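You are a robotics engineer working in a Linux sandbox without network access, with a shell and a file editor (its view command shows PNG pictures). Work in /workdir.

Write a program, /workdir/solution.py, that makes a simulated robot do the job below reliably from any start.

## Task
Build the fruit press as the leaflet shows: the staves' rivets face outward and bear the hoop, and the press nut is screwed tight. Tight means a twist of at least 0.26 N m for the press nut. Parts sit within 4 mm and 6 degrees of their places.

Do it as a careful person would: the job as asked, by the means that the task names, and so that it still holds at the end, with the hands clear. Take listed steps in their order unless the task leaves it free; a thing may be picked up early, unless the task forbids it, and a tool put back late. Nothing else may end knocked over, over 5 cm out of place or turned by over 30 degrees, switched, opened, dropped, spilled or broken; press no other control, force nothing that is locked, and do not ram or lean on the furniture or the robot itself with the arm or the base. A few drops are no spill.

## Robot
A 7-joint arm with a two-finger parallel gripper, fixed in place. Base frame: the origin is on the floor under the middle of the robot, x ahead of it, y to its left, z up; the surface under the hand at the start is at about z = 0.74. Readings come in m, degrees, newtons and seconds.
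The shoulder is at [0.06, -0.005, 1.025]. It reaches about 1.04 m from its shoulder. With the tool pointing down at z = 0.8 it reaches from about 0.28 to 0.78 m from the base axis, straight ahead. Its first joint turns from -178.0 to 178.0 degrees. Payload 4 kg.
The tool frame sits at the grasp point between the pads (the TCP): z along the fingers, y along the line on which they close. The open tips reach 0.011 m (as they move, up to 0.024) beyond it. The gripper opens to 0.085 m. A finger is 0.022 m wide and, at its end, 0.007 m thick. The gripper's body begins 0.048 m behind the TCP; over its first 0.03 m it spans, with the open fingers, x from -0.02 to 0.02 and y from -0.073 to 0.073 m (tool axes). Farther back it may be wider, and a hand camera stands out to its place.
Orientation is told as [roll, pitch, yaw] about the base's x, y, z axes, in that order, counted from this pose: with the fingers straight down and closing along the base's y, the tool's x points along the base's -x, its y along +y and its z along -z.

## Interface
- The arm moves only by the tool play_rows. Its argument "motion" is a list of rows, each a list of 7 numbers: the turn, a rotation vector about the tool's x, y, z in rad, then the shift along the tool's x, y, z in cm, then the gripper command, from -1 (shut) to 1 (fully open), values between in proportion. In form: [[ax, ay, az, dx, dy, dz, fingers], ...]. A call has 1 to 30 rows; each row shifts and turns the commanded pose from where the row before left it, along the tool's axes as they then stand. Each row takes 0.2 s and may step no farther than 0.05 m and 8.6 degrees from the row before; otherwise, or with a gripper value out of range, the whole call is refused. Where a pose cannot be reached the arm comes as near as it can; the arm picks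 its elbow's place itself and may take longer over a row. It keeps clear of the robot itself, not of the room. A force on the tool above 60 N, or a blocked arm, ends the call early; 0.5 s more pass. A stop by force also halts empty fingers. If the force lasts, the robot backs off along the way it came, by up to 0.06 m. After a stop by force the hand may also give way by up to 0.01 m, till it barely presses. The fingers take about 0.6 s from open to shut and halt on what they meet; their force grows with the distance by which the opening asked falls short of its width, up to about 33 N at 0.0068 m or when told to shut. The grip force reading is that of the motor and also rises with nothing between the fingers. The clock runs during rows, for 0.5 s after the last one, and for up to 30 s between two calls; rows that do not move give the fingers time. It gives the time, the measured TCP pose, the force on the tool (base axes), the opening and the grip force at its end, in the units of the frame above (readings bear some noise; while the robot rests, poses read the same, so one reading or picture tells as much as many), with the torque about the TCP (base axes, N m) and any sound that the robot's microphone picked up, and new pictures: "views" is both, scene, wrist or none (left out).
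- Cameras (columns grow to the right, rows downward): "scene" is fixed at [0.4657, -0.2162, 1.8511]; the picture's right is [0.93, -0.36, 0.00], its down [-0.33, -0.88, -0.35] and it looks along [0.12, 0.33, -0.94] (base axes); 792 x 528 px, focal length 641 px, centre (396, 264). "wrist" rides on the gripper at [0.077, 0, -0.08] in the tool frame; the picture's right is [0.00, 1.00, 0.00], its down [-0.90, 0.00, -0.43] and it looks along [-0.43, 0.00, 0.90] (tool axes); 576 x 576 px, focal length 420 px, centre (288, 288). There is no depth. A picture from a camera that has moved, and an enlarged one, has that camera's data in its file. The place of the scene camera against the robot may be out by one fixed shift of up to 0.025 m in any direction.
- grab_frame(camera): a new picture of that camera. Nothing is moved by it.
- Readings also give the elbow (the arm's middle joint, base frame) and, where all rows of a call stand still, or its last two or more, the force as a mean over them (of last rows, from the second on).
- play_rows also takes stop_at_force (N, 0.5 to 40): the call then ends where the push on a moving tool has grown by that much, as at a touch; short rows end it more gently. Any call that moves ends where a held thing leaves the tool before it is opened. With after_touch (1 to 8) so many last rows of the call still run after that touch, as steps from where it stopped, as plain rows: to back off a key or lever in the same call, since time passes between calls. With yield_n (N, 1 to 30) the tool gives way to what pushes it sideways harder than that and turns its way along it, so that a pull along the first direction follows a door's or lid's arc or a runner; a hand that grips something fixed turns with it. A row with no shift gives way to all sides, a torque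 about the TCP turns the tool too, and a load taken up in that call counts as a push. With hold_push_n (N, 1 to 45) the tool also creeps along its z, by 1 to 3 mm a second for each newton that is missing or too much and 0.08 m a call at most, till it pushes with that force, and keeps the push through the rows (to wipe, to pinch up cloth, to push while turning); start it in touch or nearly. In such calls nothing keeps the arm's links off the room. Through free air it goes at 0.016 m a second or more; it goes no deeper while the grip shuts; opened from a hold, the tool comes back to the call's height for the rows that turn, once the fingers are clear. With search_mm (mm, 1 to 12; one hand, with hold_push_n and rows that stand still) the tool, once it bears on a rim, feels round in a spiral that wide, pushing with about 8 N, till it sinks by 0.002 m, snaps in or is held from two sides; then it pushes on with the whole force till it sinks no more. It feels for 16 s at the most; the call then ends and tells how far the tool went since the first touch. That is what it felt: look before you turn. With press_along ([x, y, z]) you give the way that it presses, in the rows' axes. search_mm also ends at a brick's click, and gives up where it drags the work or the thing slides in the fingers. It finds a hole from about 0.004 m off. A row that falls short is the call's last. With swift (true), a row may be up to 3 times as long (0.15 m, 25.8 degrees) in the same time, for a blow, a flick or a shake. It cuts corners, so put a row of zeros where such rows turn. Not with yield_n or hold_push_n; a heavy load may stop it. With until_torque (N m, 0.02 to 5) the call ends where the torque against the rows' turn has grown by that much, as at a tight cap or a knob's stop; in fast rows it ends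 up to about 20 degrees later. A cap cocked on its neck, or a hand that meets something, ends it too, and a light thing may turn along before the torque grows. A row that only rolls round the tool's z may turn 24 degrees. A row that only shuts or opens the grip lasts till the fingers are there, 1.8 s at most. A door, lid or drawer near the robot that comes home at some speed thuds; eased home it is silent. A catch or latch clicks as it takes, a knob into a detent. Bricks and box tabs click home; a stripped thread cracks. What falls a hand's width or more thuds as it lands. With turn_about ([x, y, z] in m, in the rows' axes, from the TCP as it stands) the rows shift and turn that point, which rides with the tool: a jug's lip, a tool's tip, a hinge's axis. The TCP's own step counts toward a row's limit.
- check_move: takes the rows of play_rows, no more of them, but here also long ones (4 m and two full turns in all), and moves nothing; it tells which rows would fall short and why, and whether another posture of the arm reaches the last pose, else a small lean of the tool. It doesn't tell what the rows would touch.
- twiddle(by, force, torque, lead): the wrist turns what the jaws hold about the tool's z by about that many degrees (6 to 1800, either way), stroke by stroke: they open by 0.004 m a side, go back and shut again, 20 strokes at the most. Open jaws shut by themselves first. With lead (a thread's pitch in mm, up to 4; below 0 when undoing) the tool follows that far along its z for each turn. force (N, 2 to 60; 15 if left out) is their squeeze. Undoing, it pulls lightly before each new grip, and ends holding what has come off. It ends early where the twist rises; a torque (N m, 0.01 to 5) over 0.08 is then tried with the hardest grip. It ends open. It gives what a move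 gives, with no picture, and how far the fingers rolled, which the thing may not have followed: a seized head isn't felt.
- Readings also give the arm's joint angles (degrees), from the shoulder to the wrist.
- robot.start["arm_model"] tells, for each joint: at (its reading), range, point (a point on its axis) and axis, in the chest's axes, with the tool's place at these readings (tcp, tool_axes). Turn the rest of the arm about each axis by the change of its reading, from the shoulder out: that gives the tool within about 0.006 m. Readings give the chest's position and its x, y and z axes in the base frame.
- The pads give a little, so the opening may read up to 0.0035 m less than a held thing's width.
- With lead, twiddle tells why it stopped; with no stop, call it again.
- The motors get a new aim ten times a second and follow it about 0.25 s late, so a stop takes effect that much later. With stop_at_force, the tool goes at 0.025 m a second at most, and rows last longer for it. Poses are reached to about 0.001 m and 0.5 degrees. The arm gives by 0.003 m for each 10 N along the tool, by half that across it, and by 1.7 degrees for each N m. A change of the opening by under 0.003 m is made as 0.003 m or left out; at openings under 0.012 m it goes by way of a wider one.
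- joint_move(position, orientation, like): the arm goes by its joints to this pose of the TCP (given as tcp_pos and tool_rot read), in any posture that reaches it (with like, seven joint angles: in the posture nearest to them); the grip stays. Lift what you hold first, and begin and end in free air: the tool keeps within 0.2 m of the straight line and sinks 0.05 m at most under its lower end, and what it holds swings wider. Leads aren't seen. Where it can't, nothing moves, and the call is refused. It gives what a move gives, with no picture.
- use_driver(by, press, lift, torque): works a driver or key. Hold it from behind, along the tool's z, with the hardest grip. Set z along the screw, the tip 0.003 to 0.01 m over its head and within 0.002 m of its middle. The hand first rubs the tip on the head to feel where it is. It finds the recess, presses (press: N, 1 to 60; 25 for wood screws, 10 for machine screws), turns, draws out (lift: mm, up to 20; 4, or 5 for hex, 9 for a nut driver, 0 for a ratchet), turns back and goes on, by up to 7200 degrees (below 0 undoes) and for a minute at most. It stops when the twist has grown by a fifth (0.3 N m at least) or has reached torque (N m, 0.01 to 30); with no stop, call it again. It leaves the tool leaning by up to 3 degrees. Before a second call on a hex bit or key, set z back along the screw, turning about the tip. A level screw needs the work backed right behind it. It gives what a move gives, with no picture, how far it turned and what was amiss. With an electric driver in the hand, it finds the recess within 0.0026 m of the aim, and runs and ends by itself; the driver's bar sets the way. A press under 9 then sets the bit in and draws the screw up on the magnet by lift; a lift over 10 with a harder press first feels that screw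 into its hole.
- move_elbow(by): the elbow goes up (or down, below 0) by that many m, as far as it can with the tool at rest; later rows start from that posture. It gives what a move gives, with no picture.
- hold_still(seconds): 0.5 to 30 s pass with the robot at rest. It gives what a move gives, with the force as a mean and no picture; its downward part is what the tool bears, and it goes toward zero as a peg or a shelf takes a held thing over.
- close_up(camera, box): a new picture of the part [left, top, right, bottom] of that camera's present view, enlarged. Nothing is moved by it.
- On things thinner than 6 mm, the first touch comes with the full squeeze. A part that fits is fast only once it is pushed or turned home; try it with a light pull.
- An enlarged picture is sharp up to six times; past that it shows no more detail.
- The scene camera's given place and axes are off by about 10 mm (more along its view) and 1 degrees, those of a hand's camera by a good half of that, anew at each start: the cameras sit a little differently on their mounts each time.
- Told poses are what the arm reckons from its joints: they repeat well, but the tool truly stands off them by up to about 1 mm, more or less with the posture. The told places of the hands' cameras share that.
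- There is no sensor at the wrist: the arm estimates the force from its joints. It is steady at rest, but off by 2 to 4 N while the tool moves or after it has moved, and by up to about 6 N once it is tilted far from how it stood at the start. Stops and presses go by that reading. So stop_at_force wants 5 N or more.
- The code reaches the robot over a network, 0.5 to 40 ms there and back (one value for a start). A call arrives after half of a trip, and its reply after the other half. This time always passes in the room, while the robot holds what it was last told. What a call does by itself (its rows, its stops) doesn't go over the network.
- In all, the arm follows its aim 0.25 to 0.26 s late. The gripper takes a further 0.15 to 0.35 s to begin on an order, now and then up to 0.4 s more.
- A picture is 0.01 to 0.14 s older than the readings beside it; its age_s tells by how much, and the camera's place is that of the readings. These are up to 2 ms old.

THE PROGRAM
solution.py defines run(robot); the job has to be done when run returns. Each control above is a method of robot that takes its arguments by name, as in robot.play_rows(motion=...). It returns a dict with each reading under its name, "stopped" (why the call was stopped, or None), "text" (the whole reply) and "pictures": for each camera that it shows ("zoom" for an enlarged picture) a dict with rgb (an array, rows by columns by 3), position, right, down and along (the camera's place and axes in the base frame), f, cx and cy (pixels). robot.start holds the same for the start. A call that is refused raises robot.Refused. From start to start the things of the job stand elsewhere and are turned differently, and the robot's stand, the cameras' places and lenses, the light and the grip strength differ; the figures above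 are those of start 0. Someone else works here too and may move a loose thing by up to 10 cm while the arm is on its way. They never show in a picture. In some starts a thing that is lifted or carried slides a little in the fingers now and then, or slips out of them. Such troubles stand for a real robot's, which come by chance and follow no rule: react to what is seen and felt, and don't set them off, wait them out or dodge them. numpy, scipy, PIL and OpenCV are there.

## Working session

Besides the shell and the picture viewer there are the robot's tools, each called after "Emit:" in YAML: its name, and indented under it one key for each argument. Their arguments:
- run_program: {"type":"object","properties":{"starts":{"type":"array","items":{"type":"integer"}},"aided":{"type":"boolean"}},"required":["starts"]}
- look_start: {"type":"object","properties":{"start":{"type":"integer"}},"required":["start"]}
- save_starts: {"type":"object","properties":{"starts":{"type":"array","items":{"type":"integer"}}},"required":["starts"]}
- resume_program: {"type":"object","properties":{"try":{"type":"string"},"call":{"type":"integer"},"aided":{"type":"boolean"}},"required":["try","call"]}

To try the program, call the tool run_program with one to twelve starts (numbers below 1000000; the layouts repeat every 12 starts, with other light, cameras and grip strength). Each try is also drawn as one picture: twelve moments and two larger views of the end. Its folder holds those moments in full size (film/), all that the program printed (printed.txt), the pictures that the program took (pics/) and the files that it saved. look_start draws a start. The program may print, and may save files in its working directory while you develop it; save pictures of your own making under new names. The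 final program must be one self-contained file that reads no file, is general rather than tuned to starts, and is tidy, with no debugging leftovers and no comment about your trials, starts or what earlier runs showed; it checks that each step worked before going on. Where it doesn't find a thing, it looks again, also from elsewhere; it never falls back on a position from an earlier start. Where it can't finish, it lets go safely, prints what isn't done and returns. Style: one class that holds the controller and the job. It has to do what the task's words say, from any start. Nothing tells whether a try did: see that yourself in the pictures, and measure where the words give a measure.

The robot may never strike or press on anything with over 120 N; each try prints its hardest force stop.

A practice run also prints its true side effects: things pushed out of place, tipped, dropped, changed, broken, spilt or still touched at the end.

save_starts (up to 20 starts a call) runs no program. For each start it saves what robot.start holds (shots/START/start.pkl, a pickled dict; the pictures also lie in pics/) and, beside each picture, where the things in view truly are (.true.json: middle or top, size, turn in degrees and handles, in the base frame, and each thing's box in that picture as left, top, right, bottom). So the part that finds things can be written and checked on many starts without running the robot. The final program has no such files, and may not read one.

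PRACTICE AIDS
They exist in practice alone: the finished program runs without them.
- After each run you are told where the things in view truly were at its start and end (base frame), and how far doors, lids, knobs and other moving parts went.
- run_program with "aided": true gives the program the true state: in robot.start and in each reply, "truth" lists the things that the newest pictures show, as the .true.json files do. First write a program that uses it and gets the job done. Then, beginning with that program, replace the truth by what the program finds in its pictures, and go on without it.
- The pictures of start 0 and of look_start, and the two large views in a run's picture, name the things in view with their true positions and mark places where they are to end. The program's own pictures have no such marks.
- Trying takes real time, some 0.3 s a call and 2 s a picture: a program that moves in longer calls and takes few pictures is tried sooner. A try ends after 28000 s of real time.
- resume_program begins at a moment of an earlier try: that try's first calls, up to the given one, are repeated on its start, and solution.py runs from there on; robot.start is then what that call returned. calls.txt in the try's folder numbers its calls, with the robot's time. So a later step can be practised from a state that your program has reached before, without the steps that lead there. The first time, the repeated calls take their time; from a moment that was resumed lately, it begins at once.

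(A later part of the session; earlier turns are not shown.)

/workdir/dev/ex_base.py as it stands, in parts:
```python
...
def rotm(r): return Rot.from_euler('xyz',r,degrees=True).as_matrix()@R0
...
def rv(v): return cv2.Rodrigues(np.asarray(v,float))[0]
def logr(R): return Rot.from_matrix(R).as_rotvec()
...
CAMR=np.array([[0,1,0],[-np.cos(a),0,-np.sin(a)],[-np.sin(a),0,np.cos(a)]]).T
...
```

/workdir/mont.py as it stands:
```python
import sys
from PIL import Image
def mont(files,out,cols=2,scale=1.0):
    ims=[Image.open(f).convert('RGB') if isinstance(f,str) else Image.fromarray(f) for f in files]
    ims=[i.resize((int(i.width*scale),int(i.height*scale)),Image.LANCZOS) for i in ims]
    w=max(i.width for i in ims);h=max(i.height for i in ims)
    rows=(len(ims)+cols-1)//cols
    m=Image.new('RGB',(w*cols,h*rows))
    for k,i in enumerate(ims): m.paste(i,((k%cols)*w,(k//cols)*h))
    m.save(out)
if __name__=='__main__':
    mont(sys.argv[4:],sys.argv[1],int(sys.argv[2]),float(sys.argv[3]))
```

Emit:
run_program:
  starts: [8]
  aided: true

```text
start 8: the program ran to its end; ended at 303 s after 135 calls; force stops 0; side effects: none; picture: runs/004_start8/film.png
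truly, at the start (base frame, m): press stave middle [0.486, 0.576, 0.746], turned 92.0 degrees; press stave middle [0.347, 0.656, 0.795], turned 7.0 degrees; press stave middle [0.197, 0.563, 0.795], turned 75.0 degrees; press stave middle [0.219, 0.3, 0.755], turned -166.0 degrees; press stave middle [0.474, 0.471, 0.757], turned -125.0 degrees; press stave middle [0.133, 0.496, 0.795], turned 101.0 degrees; press stave middle [0.177, 0.514, 0.795], turned -109.0 degrees; press stave middle [0.146, 0.352, 0.795], turned -51.0 degrees; press stave middle [0.534, 0.485, 0.753], turned -147.0 degrees; press stave middle [0.433, 0.613, 0.748], turned 85.0 degrees; pressing block middle [0.254, 0.241, 0.767], turned -79.0 degrees; pressing block middle [0.415, 0.079, 0.765], turned 175.0 degrees; drain tube middle [0.284, 0.633, 0.782], turned 164.0 degrees; press hoop middle [0.745, 0.115, 0.76], turned -45.0 degrees; pressing plate middle [0.601, 0.035, 0.767], turned -45.0 degrees; thrust disc middle [0.826, -0.192, 0.746], turned 51.0 degrees
truly, at the end (base frame, m): press stave middle [0.486, 0.576, 0.746], turned 92.0 degrees; press stave middle [0.347, 0.656, 0.795], turned 7.0 degrees; press stave middle [0.197, 0.563, 0.795], turned 75.0 degrees; press stave middle [0.219, 0.3, 0.755], turned -166.0 degrees; press stave middle [0.474, 0.471, 0.757], turned -125.0 degrees; press stave middle [0.133, 0.496, 0.795], turned 101.0 degrees; press stave middle [0.177, 0.514, 0.795], turned -109.0 degrees; press stave middle [0.146, 0.352, 0.795], turned -51.0 degrees; press stave middle [0.534, 0.485, 0.753], turned -147.0 degrees; press stave middle [0.433, 0.613, 0.748], turned 85.0 degrees; pressing block middle [0.254, 0.241, 0.767], turned -79.0 degrees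; pressing block middle [0.415, 0.079, 0.765], turned 175.0 degrees; drain tube middle [0.284, 0.633, 0.782], turned 164.0 degrees; press hoop middle [0.745, 0.115, 0.76], turned -45.0 degrees; pressing plate middle [0.601, 0.035, 0.767], turned -45.0 degrees; thrust disc middle [0.826, -0.192, 0.746], turned 51.0 degrees
.2] [0.3, 2.1, -0.5] 97.3 64.1
stave_dn1 [0.518 0.377 0.89 ] [-0.4 -0.1  0.2] [0.22 0.   0.04] [31.9, 45.0, 9.6, 74.1, -34.9, 65.6, -74.2] [0.2, 1.0, 0.6] 113.3 72.7
stave_dn2 [0.38  0.515 0.89 ] [-0.4 -0.3 -0.8] [-0.29  0.03 -0.14] [65.7, 50.0, -9.7, 64.4, 33.3, 73.0, 70.6] [-0.8, -0.3, -1.2] 125.2 79.4
no ik [0.51658956 0.46918715 1.03      ]
stave_fl1 [0.573 0.389 0.886] [ 0.1 -1.4 -0. ] [-0.16  0.13 -0.16] [29.8, 52.0, 9.6, 60.0, -33.9, 71.2, -79.8] [1.3, -0.3, 1.2] 137.2 86.4
stave_fl2 [0.442 0.533 0.886] [ 0.5 -0.2  1.1] [-0.05 -0.09 -0.05] [62.4, 56.8, -8.3, 50.0, 32.1, 78.0, 77.0] [0.4, 1.2, -1.0] 149.6 93.9
block0 [0.392 0.075 0.932] [-0.7 -0.5 -0.5] [-0.31  0.04  0.25] [-15.4, 20.5, -36.5, 109.6, 13.2, 60.1, 163.9] [-0.9, -0.3, -1.6] 157.1 99.0
block1 [ 0.398 -0.023  0.898] [-1.4 -0.5 -0.1] [-0.07  0.2   0.1 ] [-14.0, 20.6, 14.7, 119.5, -35.0, 54.8, -46.8] [-1.3, 0.9, -1.3] 171.9 107.2
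block2 [0.362 0.168 0.898] [-0.4 -0.2  0.2] [-0.01  0.21 -0.16] [39.7, 22.8, -12.5, 116.1, 33.5, 56.2, 46.4] [-0.5, 1.6, 0.4] 181.6 113.4
plate0 [0.578 0.034 0.934] [0.1 0.3 0.6] [ 0.   -0.   -0.13] [15.7, 38.4, 22.1, 74.7, -13.4, 75.1, -169.9] [-0.7, 1.4, -0.8] 196.4 121.5
plate1 [ 0.571 -0.064  0.9  ] [0.  0.7 0.3] [ 0.26 -0.17  0.03] [-16.8, 36.9, 8.0, 88.4, -33.6, 62.6, -65.4] [-1.0, 1.0, 0.0] 204.4 126.6
plate2 [0.56 0.13 0.9 ] [0.1 7.  8.4] [ 1.26 -0.15  0.45] [22.9, 36.8, -9.7, 86.6, 32.7, 63.5, 66.3] [-2.4, 7.2, 14.5] 215.5 133.7
no ik [0.72175574 0.11141196 1.03      ]
hoop1 [0.725 0.013 0.893] [-0.3  0.8  0.9] [ 0.06 -0.2  -0.26] [-5.9, 55.3, 10.8, 51.4, -34.4, 76.5, -80.2] [0.6, -0.7, -0.2] 228.1 141.5
hoop2 [0.695 0.206 0.893] [-0.5 -0.2  0.6] [-0.04  0.08  0.18] [32.4, 56.6, 9.7, 48.5, 16.9, 75.1, 87.6] [0.9, 2.6, 0.0] 241.6 149.3
nut0 [ 0.667 -0.106  0.937] [-0.1  0.4  0.6] [-0.02 -0.1   0.16] [1.9, 54.5, 35.9, 45.2, -27.2, 92.1, -166.3] [-0.8, -0.4, -0.9] 258.2 158.7
nut1 [ 0.64  -0.201  0.903] [-0.3 -0.2  0.2] [ 0.39 -0.32  0.32] [-26.2, 48.4, 11.2, 64.6, -34.8, 73.3, -72.8] [0.5, 0.2, 1.2] 265.8 163.2
nut2 [ 0.67  -0.008  0.903] [ 0.3 -0.8  0.3] [-0.13  0.16  0.28] [6.3, 48.0, -10.2, 65.7, 34.0, 71.4, 75.5] [0.7, 0.1, 0.6] 277.6 169.8
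no ik [ 0.71466893 -0.09102829  1.03      ]
washer1 [ 0.691 -0.186  0.893] [0.3 0.8 1. ] [ 0.05 -0.13 -0.08] [-23.7, 54.9, 10.5, 52.4, -34.0, 76.9, -78.4] [-1.9, 0.3, 1.4] 289.8 177.0
washer2 [0.715 0.007 0.893] [-0.5  0.1  0.1] [-0.1  -0.02  0.06] [8.4, 54.6, -8.8, 53.6, 32.9, 75.1, 79.7] [0.6, 1.0, 0.0] 302.1 184.7
```

```bash
cd /workdir; head -20 runs/004_start8/printed.txt; cat > dev/show.py <<'E'
import sys,pickle
sys.path.insert(0,'/workdir')
from mont import mont
log=pickle.load(open(sys.argv[1],'rb')); d={l['name']:l for l in log}
mont([d[n]['pic']['rgb'] for n in sys.argv[5:]],sys.argv[2],int(sys.argv[3]),float(sys.argv[4]))
E
python3 -c "
import pickle
print([l['name'] for l in pickle.load(open('runs/004_start8/log.pkl','rb'))])"
python3 dev/show.py runs/004_start8/log.pkl tmp/m.png 3 1 base0 base0z base2z base7z stave_up1z stave_up2z
```

```text
base0 [0.521 0.243 1.047] [-0.1  0.1 -0.7] [ 0.05  0.13 -0.03] [21.3, 44.9, -17.1, 43.0, 9.7, 108.9, 171.6] [2.0, -0.7, -1.3] 4.8 3.7
base1 [0.424 0.197 1.019] [-0.1  0.3 -0.2] [-0.13  0.27 -0.1 ] [10.7, 11.1, -21.7, 101.1, 6.0, 59.6, 170.5] [0.4, -0.2, -1.5] 8.2 6.6
base2 [0.455 0.337 1.019] [0.6 0.2 0.3] [-0.05  0.22 -0.23] [39.6, 31.4, -11.1, 70.3, 15.2, 80.8, 77.9] [0.6, -0.1, 0.6] 13.7 10.3
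base3 [0.55  0.131 1.019] [ 0.2 -0.  -0.3] [-0.12  0.08  0.02] [16.8, 28.4, 12.7, 75.1, -15.6, 78.3, -82.2] [-1.2, 1.7, 0.7] 22.4 15.7
base4 [0.539 0.251 1.047] [ 0.3  0.3 -0.4] [ 0.04 -0.09  0.2 ] [33.1, 21.0, 7.5, 82.5, -2.6, 60.9, -0.3] [-0.3, 1.7, 0.3] 27.3 19.1
base5 [0.53  0.301 1.041] [ 0.3 -0.8 -0.3] [-0.1  -0.1  -0.21] [22.7, 33.9, -14.1, 61.9, 3.3, 81.9, 55.2] [0.4, 0.2, 0.4] 30.8 21.9
base6 [0.572 0.212 1.041] [ 0.3 -0.2  0.4] [0.2  0.09 0.11] [33.0, 32.9, 15.4, 62.9, -3.7, 82.4, -59.6] [-0.1, 1.1, 0.1] 37.4 26.2
base7 [0.386 0.103 1.017] [-0.  -0.6 -0.1] [ 0.13 -0.01  0.06] [60.4, -18.1, 51.6, 132.1, 167.7, -32.1, 47.1] [0.1, 1.4, 0.5] 46.7 32.2
stave_up0 [0.137 0.33  0.962] [ 0.5 -0.3  0.2] [0.17 0.15 0.01] [62.8, 14.6, -16.0, 107.2, 3.1, 64.1, 167.6] [0.5, 0.7, 0.7] 57.4 38.9
stave_up1 [0.222 0.282 0.928] [-0.6 -0.8 -0. ] [0.   0.   0.13] [52.3, 14.0, 18.5, 122.1, -34.6, 56.1, -54.0] [-0.3, -1.9, -1.5] 72.3 48.0
refused it found no way there; nothing moved
no ik [0.27437237 0.61154124 1.03      ]
tube1 [0.358 0.561 0.918] [ 0.1 -0.3  0.8] [0.07 0.21 0.11] [54.6, 48.6, 9.8, 60.9, -33.5, 73.0, -81.6] [-0.5, 0.8, 1.2] 78.2 52.5
tube2 [0.181 0.641 0.918] [ 0.8 -0.5  0.9] [-0.08  0.11  0.22] [87.1, 55.0, -9.1, 47.9, 31.9, 82.0, 77.7] [0.7, 2.5, 2.6] 90.0 59.6
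stave_dn0 [0.457 0.454 0.924] [ 0.3 -0.3  0.2] [-0.21  0.07  0.19] [42.6, 51.9, -16.0, 49.7, 11.9, 85.5, 170.2] [0.3, 2.1, -0.5] 97.3 64.1
stave_dn1 [0.518 0.377 0.89 ] [-0.4 -0.1  0.2] [0.22 0.   0.04] [31.9, 45.0, 9.6, 74.1, -34.9, 65.6, -74.2] [0.2, 1.0, 0.6] 113.3 72.7
stave_dn2 [0.38  0.515 0.89 ] [-0.4 -0.3 -0.8] [-0.29  0.03 -0.14] [65.7, 50.0, -9.7, 64.4, 33.3, 73.0, 70.6] [-0.8, -0.3, -1.2] 125.2 79.4
no ik [0.51658956 0.46918715 1.03      ]
stave_fl1 [0.573 0.389 0.886] [ 0.1 -1.4 -0. ] [-0.16  0.13 -0.16] [29.8, 52.0, 9.6, 60.0, -33.9, 71.2, -79.8] [1.3, -0.3, 1.2] 137.2 86.4
stave_fl2 [0.442 0.533 0.886] [ 0.5 -0.2  1.1] [-0.05 -0.09 -0.05] [62.4, 56.8, -8.3, 50.0, 32.1, 78.0, 77.0] [0.4, 1.2, -1.0] 149.6 93.9
['base0', 'base0z', 'base1', 'base1z', 'base2', 'base2z', 'base3', 'base3z', 'base4', 'base4z', 'base5', 'base5z', 'base6', 'base6z', 'base7', 'base7z', 'stave_up0', 'stave_up0z', 'stave_up1', 'stave_up1z', 'tube1', 'tube1z', 'tube2', 'tube2z', 'stave_dn0', 'stave_dn0z', 'stave_dn1', 'stave_dn1z', 'stave_dn2', 'stave_dn2z', 'stave_fl1', 'stave_fl1z', 'stave_fl2', 'stave_fl2z', 'block0', 'block0z', 'block1', 'block1z', 'block2', 'block2z', 'plate0', 'plate0z', 'plate1', 'plate1z', 'plate2', 'plate2z', 'hoop1', 'hoop1z', 'hoop2', 'hoop2z', 'nut0', 'nut0z', 'nut1', 'nut1z', 'nut2', 'nut2z', 'washer1', 'washer1z', 'washer2', 'washer2z']Traceback (most recent call last):
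  File "/workdir/dev/show.py", line 5, in <module>
    mont([d[n]['pic']['rgb'] for n in sys.argv[5:]],sys.argv[2],int(sys.argv[3]),float(sys.argv[4]))
          ~^^^
KeyError: 'stave_up2z'
```

View /workdir/tmp/m.png

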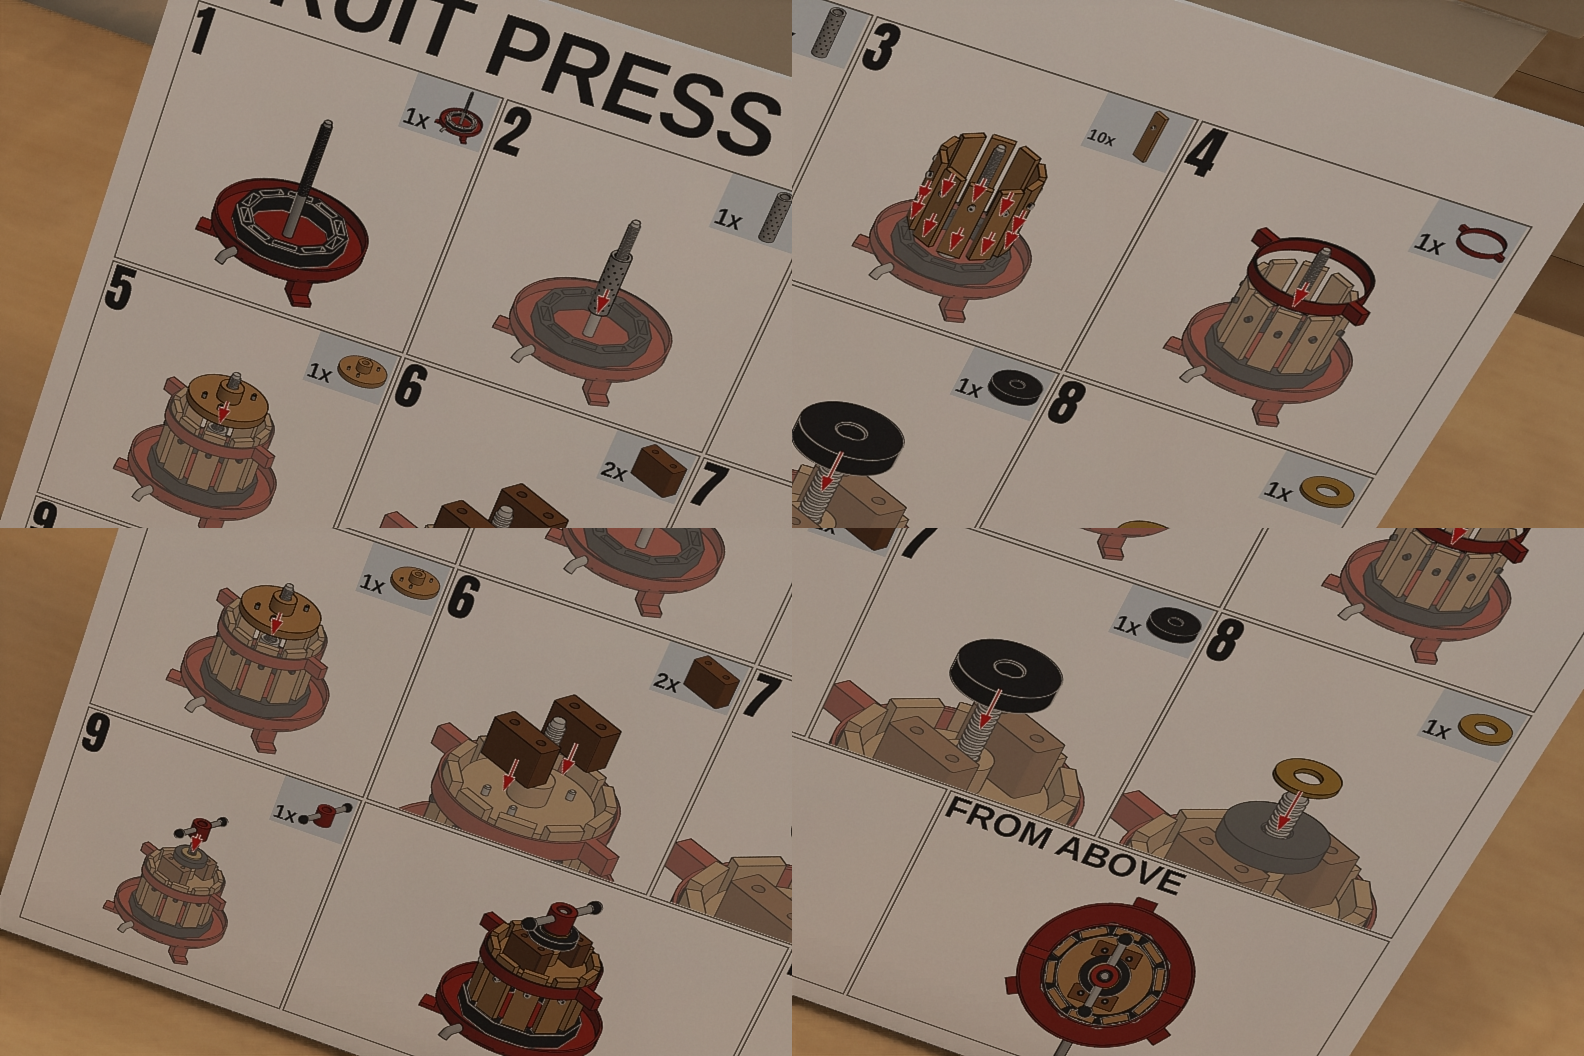

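```bash
cd /workdir; python3 dev/show.py runs/004_start8/log.pkl tmp/m.png 3 1 base0 base0z base7z stave_up0z stave_up1z tube1z;  python3 dev/show.py runs/004_start8/log.pkl tmp/m2.png 3 1 stave_dn0 stave_dn1z stave_fl1z block1z plate1z nut1z
```

```text
(no output)
```

View /workdir/tmp/m.png

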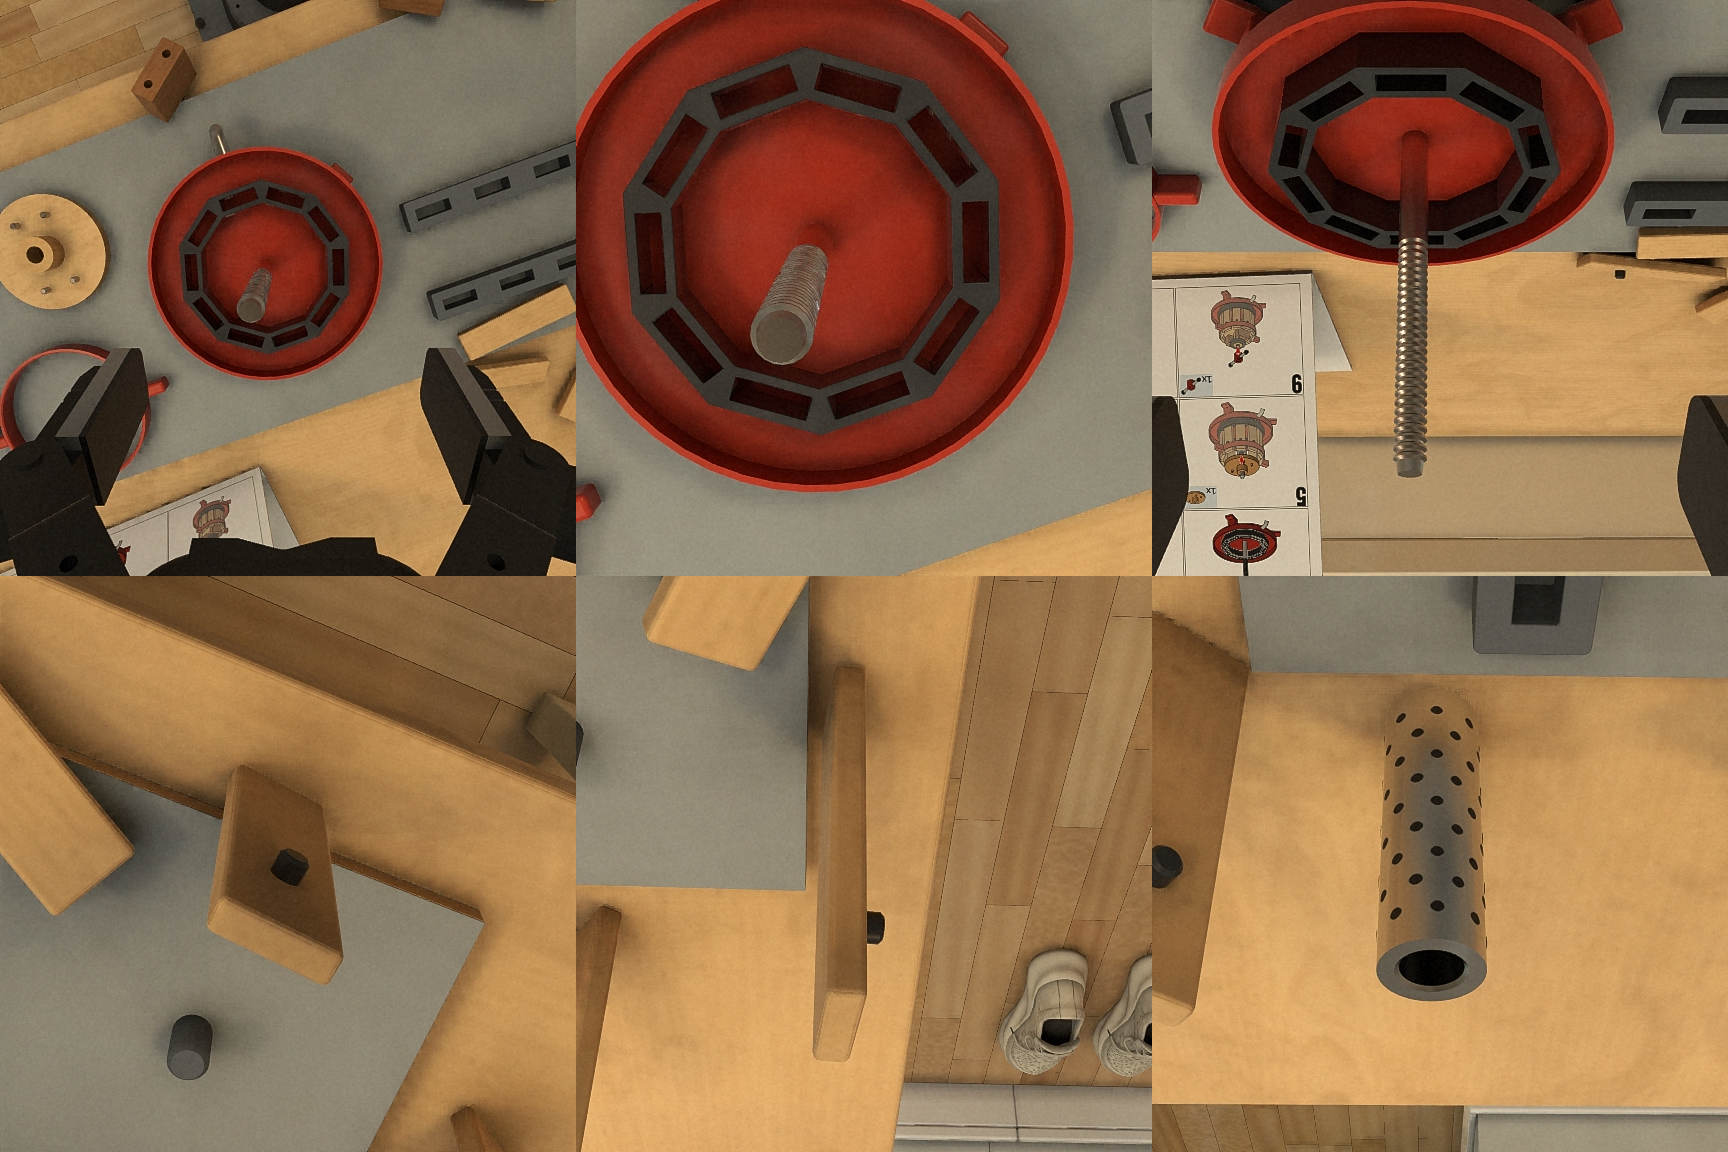

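View /workdir/tmp/m2.png

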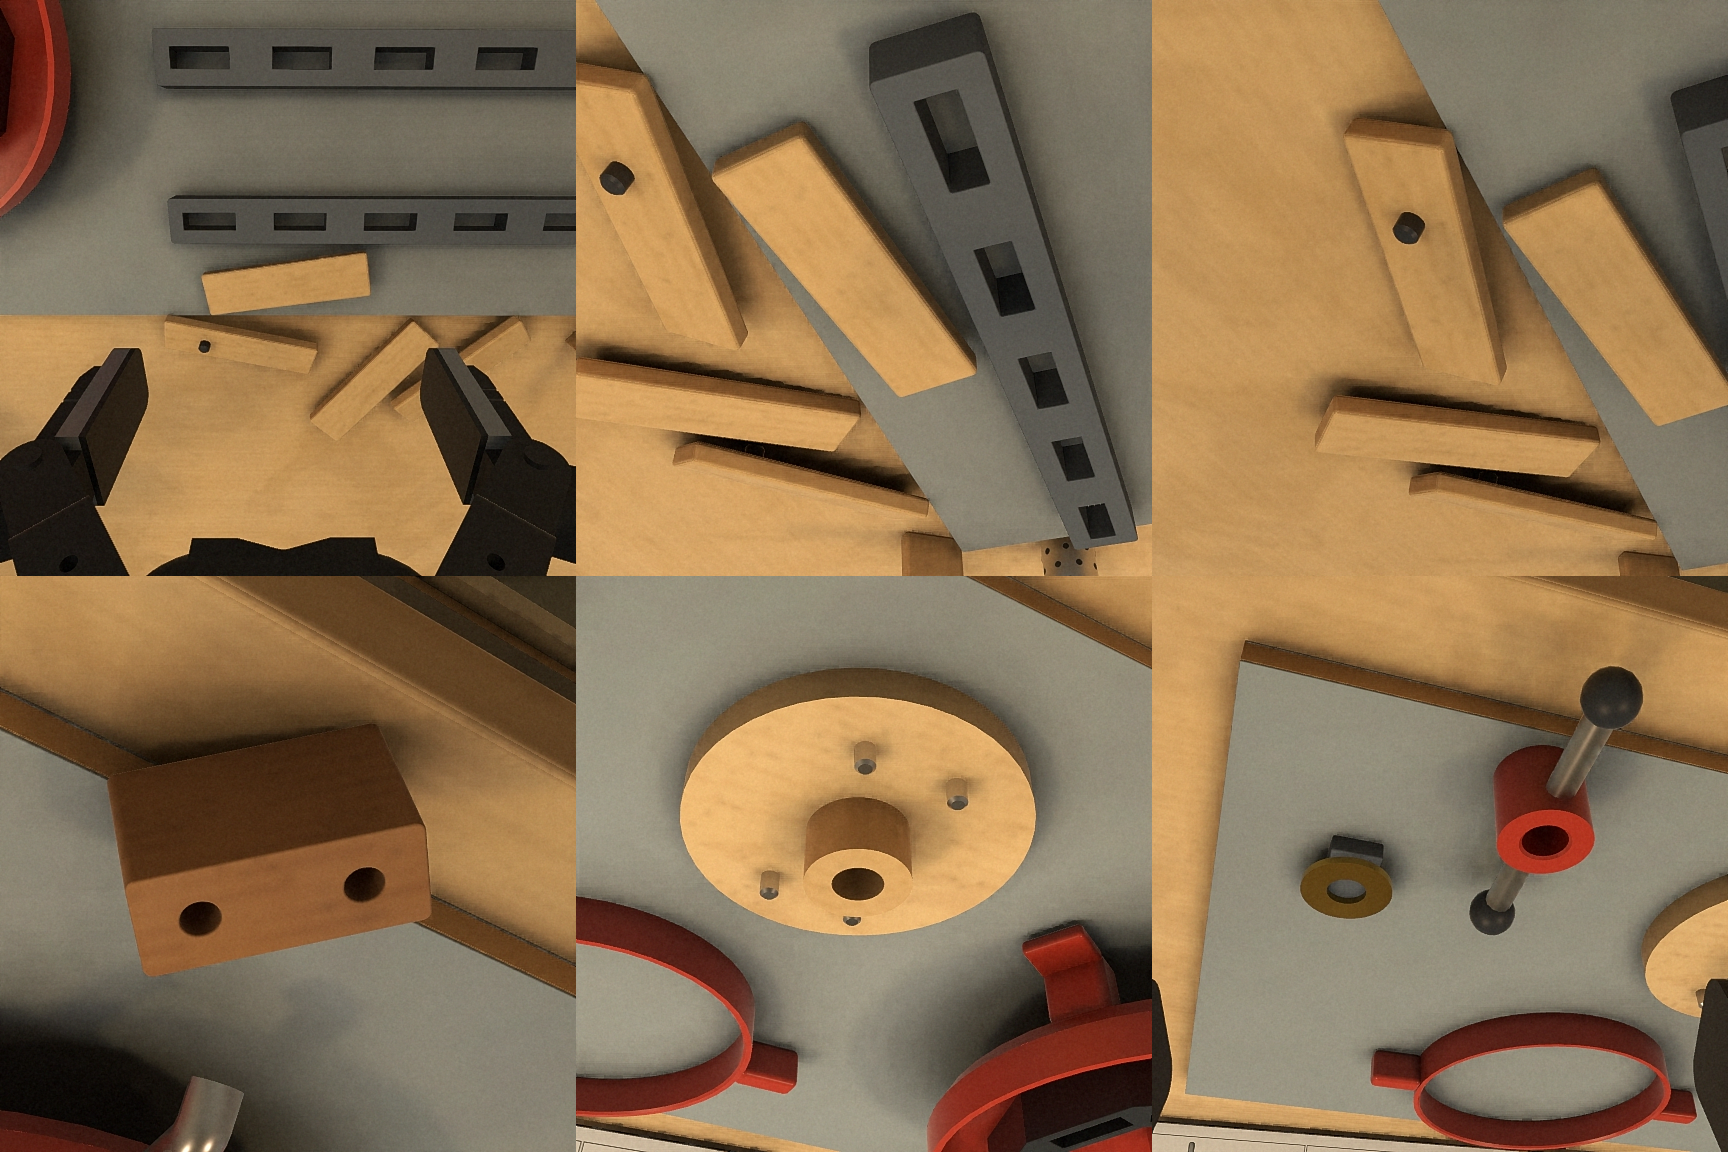

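```bash
cd /workdir; python3 -c "import cv2,scipy,numpy;print(cv2.__version__,scipy.__version__,numpy.__version__, hasattr(cv2,'createLineSegmentDetector'),hasattr(cv2,'SIFT_create'),hasattr(cv2,'ximgproc'))"
cat > dev/ba.py <<'E'
import sys,pickle,numpy as np,cv2,itertools
sys.path.insert(0,'/workdir/dev')
from ex_base import *
from scipy.optimize import least_squares
from scipy.sparse import lil_matrix
log=pickle.load(open('/workdir/runs/004_start8/log.pkl','rb'))
# told hand-eye
for l in log[:8]:
    p=l['pic'];C=np.c_[p['right'],p['down'],p['along']];R=rotm(l['read']['tool_rot'])
    print(l['name'],np.round(R.T@(p['position']-l['read']['tcp_pos']),4),np.round(np.degrees(logr(CAMR.T@R.T@C)),3),p['f'],p['cx'],p['cy'],p['age_s'])
offs=[];rots=[]
for l in log:
    p=l['pic'];C=np.c_[p['right'],p['down'],p['along']];R=rotm(l['read']['tool_rot'])
    offs.append(R.T@(p['position']-l['read']['tcp_pos']));rots.append(np.degrees(logr(CAMR.T@R.T@C)))
print(np.mean(offs,0),np.std(offs,0),np.mean(rots,0),np.std(rots,0))
sift=cv2.SIFT_create(1500,contrastThreshold=.012)
V=[]
for l in log:
    p=l['pic'];g=cv2.cvtColor(p['rgb'],cv2.COLOR_RGB2GRAY)
    k,d=sift.detectAndCompute(cv2.GaussianBlur(g,(0,0),.8),None)
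    V.append(dict(n=l['name'].rstrip('z'),c=p['position'],C=np.c_[p['right'],p['down'],p['along']],f=p['f'],cx=p['cx'],cy=p['cy'],k=np.array([a.pt for a in k])+.5,d=d))
bf=cv2.BFMatcher();M=[]
def rays(v,k): 
    r=np.c_[(k[:,0]-v['cx'])/v['f'],(k[:,1]-v['cy'])/v['f'],np.ones(len(k))];return r/np.linalg.norm(r,axis=1)[:,None]
for i,j in itertools.combinations(range(len(V)),2):
    a,b=V[i],V[j]
    if a['n']==b['n'] or np.linalg.norm(a['c']-b['c'])>.35: continue
    m=[x[0] for x in bf.knnMatch(a['d'],b['d'],k=2) if x[0].distance<.7*x[1].distance]
    if len(m)<3: continue
    ra=rays(a,a['k'][[x.queryIdx for x in m]]);rb=rays(b,b['k'][[x.trainIdx for x in m]])
    wa=ra@a['C'].T;wb=rb@b['C'].T;n=np.cross(wa,wb);nn=np.linalg.norm(n,axis=1);d=b['c']-a['c']
    ta=np.sum(np.cross(d,wb)*n,1)/nn**2;gap=n@d/nn
    X=a['c']+wa*ta[:,None]
    ok=(abs(gap)<.015)&(X[:,2]>.7)&(X[:,2]<1)&(ta>.15)&(nn>.15)
    for q in np.nonzero(ok)[0]: M.append((i,j,ra[q],rb[q]))
print(len(M))
I=np.array([m[0] for m in M]);J=np.array([m[1] for m in M]);RA=np.array([m[2] for m in M]);RB=np.array([m[3] for m in M])
c=np.array([v['c'] for v in V]);C=np.array([v['C'] for v in V])
def res(x):
    Cn=C@rv(x[:3]);cn=c+C@x[3:6]
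    s=np.array([1+x[6],1+x[6],1])
    ra=RA*s;rb=RB*s
    wa=np.einsum('nij,nj->ni',Cn[I],ra);wb=np.einsum('nij,nj->ni',Cn[J],rb);n=np.cross(wa,wb)
    return np.sum(n*(cn[J]-cn[I]),1)/np.linalg.norm(n,axis=1)*1000
x=np.zeros(7)
for fs in(5,2,.7):
    o=least_squares(res,x,loss='cauchy',f_scale=fs,x_scale=.01);x=o.x;print(np.round(np.degrees(x[:3]),3),np.round(x[3:6]*1000,2),x[6],np.median(abs(o.fun)))
pickle.dump(x,open('/workdir/dev/he8.pkl','wb'))
E
python3 dev/ba.py
```

```text
4.12.0 1.16.1 2.3.5 True True False
base0 [ 0.0782 -0.0007 -0.0807] [ 0.181 -0.03  -0.035] 420.5 288.0 288.0 0.029
base0z [ 0.0782 -0.0007 -0.0807] [ 0.187 -0.034 -0.035] 931.6 288.0 288.0 0.039
base1 [ 0.0779 -0.001  -0.0809] [0.136 0.044 0.008] 420.5 288.0 288.0 0.015
base1z [ 0.0779 -0.001  -0.0809] [0.138 0.045 0.008] 931.6 288.0 288.0 0.025
base2 [ 0.0763 -0.0016 -0.0806] [ 0.077  0.028 -0.088] 420.5 288.0 288.0 0.018
base2z [ 0.0764 -0.0016 -0.0806] [ 0.078  0.022 -0.088] 931.6 288.0 288.0 0.028
base3 [ 0.0778  0.0012 -0.0808] [ 0.14   0.044 -0.035] 420.5 288.0 288.0 0.018
base3z [ 0.0778  0.0013 -0.0808] [ 0.141  0.047 -0.035] 931.6 288.0 288.0 0.028
[ 0.07700991 -0.00030509 -0.08082304] [0.00097784 0.00115064 0.00041347] [ 0.14024632  0.02299613 -0.04148575] [0.04108781 0.04749735 0.04438167]
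2904
[-0.129  0.28   0.088] [ -0.06   3.5  -10.99] 0.006652457148104168 1.2442256188009315
[-0.116  0.257  0.052] [  0.29   3.74 -12.42] 0.004879028867085238 1.1819500716678666
[-0.099  0.245  0.022] [  0.47   3.86 -12.74] 0.004642376943108637 1.211306061109135
```

```bash
cd /workdir; cat >> dev/ba.py <<'E'
import collections
d=collections.defaultdict(list)
for i,j,r in zip(I,J,o.fun): d[V[i]['n'],V[j]['n']].append(r)
for k,v in sorted(d.items(),key=lambda kv:-len(kv[1]))[:14]: print(k,len(v),np.round(np.percentile(v,[10,30,50,70,90]),2))
A=[];b=[]
for l in log[::2]:
    p=l['pic'];R=rotm(l['read']['tool_rot']);A.append(np.c_[R,np.eye(3)]);b.append(p['position']-l['read']['tcp_pos'])
s=np.linalg.lstsq(np.concatenate(A),np.concatenate(b),rcond=None)[0];print(np.round(s*1000,2));print(np.round((np.concatenate(A)@s-np.concatenate(b)).reshape(-1,3).std(0)*1000,2))
E
python3 dev/ba.py | tail -17
```

```text
[-0.099  0.245  0.022] [  0.47   3.86 -12.74] 0.004642376943108637 1.211306061109135
('plate1', 'hoop1') 164 [-0.21  0.15  0.32  0.5   2.76]
('base7', 'plate1') 105 [-0.78 -0.46 -0.35 -0.15  0.28]
('base1', 'base7') 93 [-3.94 -0.62 -0.21  0.25  2.32]
('stave_dn1', 'stave_fl1') 89 [-0.59 -0.08  0.26  0.57  1.05]
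('base3', 'base6') 70 [-8.49 -1.69 -0.19  0.27  6.82]
('base4', 'base5') 64 [-5.88 -0.36  0.09  1.28  6.94]
('plate1', 'washer1') 57 [-0.47  0.28  0.5   0.58  0.91]
('base2', 'base5') 55 [-5.6  -0.79 -0.17  5.92  9.75]
('plate1', 'nut1') 55 [-2.95 -0.25  0.22  0.41  0.94]
('base0', 'base1') 54 [-2.63 -0.52  0.17  3.04  7.66]
('hoop1', 'nut1') 53 [-0.99 -0.3  -0.05  0.13  5.98]
('base0', 'base4') 51 [-10.61  -0.9    0.08   0.31   0.79]
('nut2', 'washer2') 51 [-0.91 -0.29 -0.05  0.19  0.65]
('base4', 'base6') 49 [-8.15 -0.12  0.47  1.08  9.82]
[ 7.676e+01 -4.000e-02 -7.981e+01 -8.800e-01 -1.350e+00  9.500e-01]
[0.15 0.15 0.19]
```

```bash
cd /workdir; mkdir -p src; cat > src/10_math.py <<'E'
import itertools
from types import SimpleNamespace as Record

import cv2
import numpy as np
from scipy.spatial.transform import Rotation

MM = 0.001
X, Y, Z = np.eye(3)
rad = np.radians


# ---------------------------------------------------------------- poses (4 x 4 matrices)

def unit(v):
    v = np.asarray(v, float)
    return v / np.maximum(np.linalg.norm(v, axis=-1, keepdims=True), 1e-12)


def pose(at=(0, 0, 0), axes=None):
    T = np.eye(4)
    T[:3, 3] = at
    if axes is not None:
        T[:3, :3] = axes
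    return T


def shift(x=0.0, y=0.0, z=0.0):
    return pose((x, y, z))


def turn(axis, angle=1.0):
    return pose(axes=cv2.Rodrigues(np.asarray(axis, float) * angle)[0])


def frame(at, z, x):
    """The pose with this z axis whose x axis is as near to x as can be."""
    z = unit(z)
    y = unit(np.cross(z, x))
    return pose(at, np.column_stack([np.cross(y, z), y, z]))


def inv(T):
    return pose(-T[:3, :3].T @ T[:3, 3], T[:3, :3].T)


def apply(T, points):
    return np.asarray(points) @ T[:3, :3].T + T[:3, 3]


def rotvec(R):
    return Rotation.from_matrix(R[:3, :3]).as_rotvec()


def nudged(T, twist):
    """T turned about its own origin by twist[:3] and shifted by twist[3:], both in the outer frame."""
    return pose(T[:3, 3] + twist[3:], turn(twist[:3])[:3, :3] @ T[:3, :3])


def apart(A, B):
    """Distance and angle between two poses."""
    return np.linalg.norm(A[:3, 3] - B[:3, 3]), np.linalg.norm(rotvec(A[:3, :3].T @ B[:3, :3]))


def heading(v):
    return np.arctan2(v[1], v[0])


def bearing(angle):
    return np.array([np.cos(angle), np.sin(angle), 0.0])


def lean(v):
    """Angle between a unit vector and the upward vertical."""
    return np.arccos(np.clip(v[2], -1, 1))


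def dot(a, b):
    return np.einsum('...i,...i->...', a, b)

E
cat > dev/pick.py <<'E'
import sys,pickle,numpy as np,cv2
sys.path.insert(0,'/workdir/dev')
log=pickle.load(open('/workdir/runs/004_start8/log.pkl','rb'));D={l['name']:l['pic'] for l in log}
def ray(n,u,v):
    p=D[n];d=p['along']+p['right']*(u-p['cx'])/p['f']+p['down']*(v-p['cy'])/p['f'];return p['position'],d/np.linalg.norm(d)
def tri(*obs):
    A=0;b=0
    for o in obs:
        c,d=ray(*o);M=np.eye(3)-np.outer(d,d);A=A+M;b=b+M@c
    return np.linalg.solve(A,b)
def onz(n,u,v,z):
    c,d=ray(n,u,v);return c+d*(z-c[2])/d[2]
if __name__=='__main__':
    print('spindle top',tri(('base0z',205,334),('base7z',258,467)))
    print('spindle foot',tri(('base0z',243,238),('base7z',263,140)))
    print('ring corner',tri(('base0z',228,46),('base7z',322,68)),tri(('base0z',113,90),('base7z',203,68)))
    for z in (.795,.8,.805,.81):
        a=onz('base0z',228,46,z);b=onz('base0z',246,435,z);print(z,(a+b)/2,np.linalg.norm(a-b)/2*np.cos(np.pi/10))
E
python3 dev/pick.py
```

```text
spindle top [0.51948701 0.22118375 0.95363712]
spindle foot [0.51872719 0.22056435 0.78977385]
ring corner [0.45502136 0.18960865 0.81074965] [0.48753284 0.15748271 0.81015477]
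0.795 [0.52102306 0.22117048 0.795     ] 0.07043411324311458
0.8 [0.52033558 0.22114662 0.8       ] 0.06942791162535578
0.805 [0.51964811 0.22112275 0.805     ] 0.068421710007597
0.81 [0.51896064 0.22109889 0.81      ] 0.06741550838983823
```

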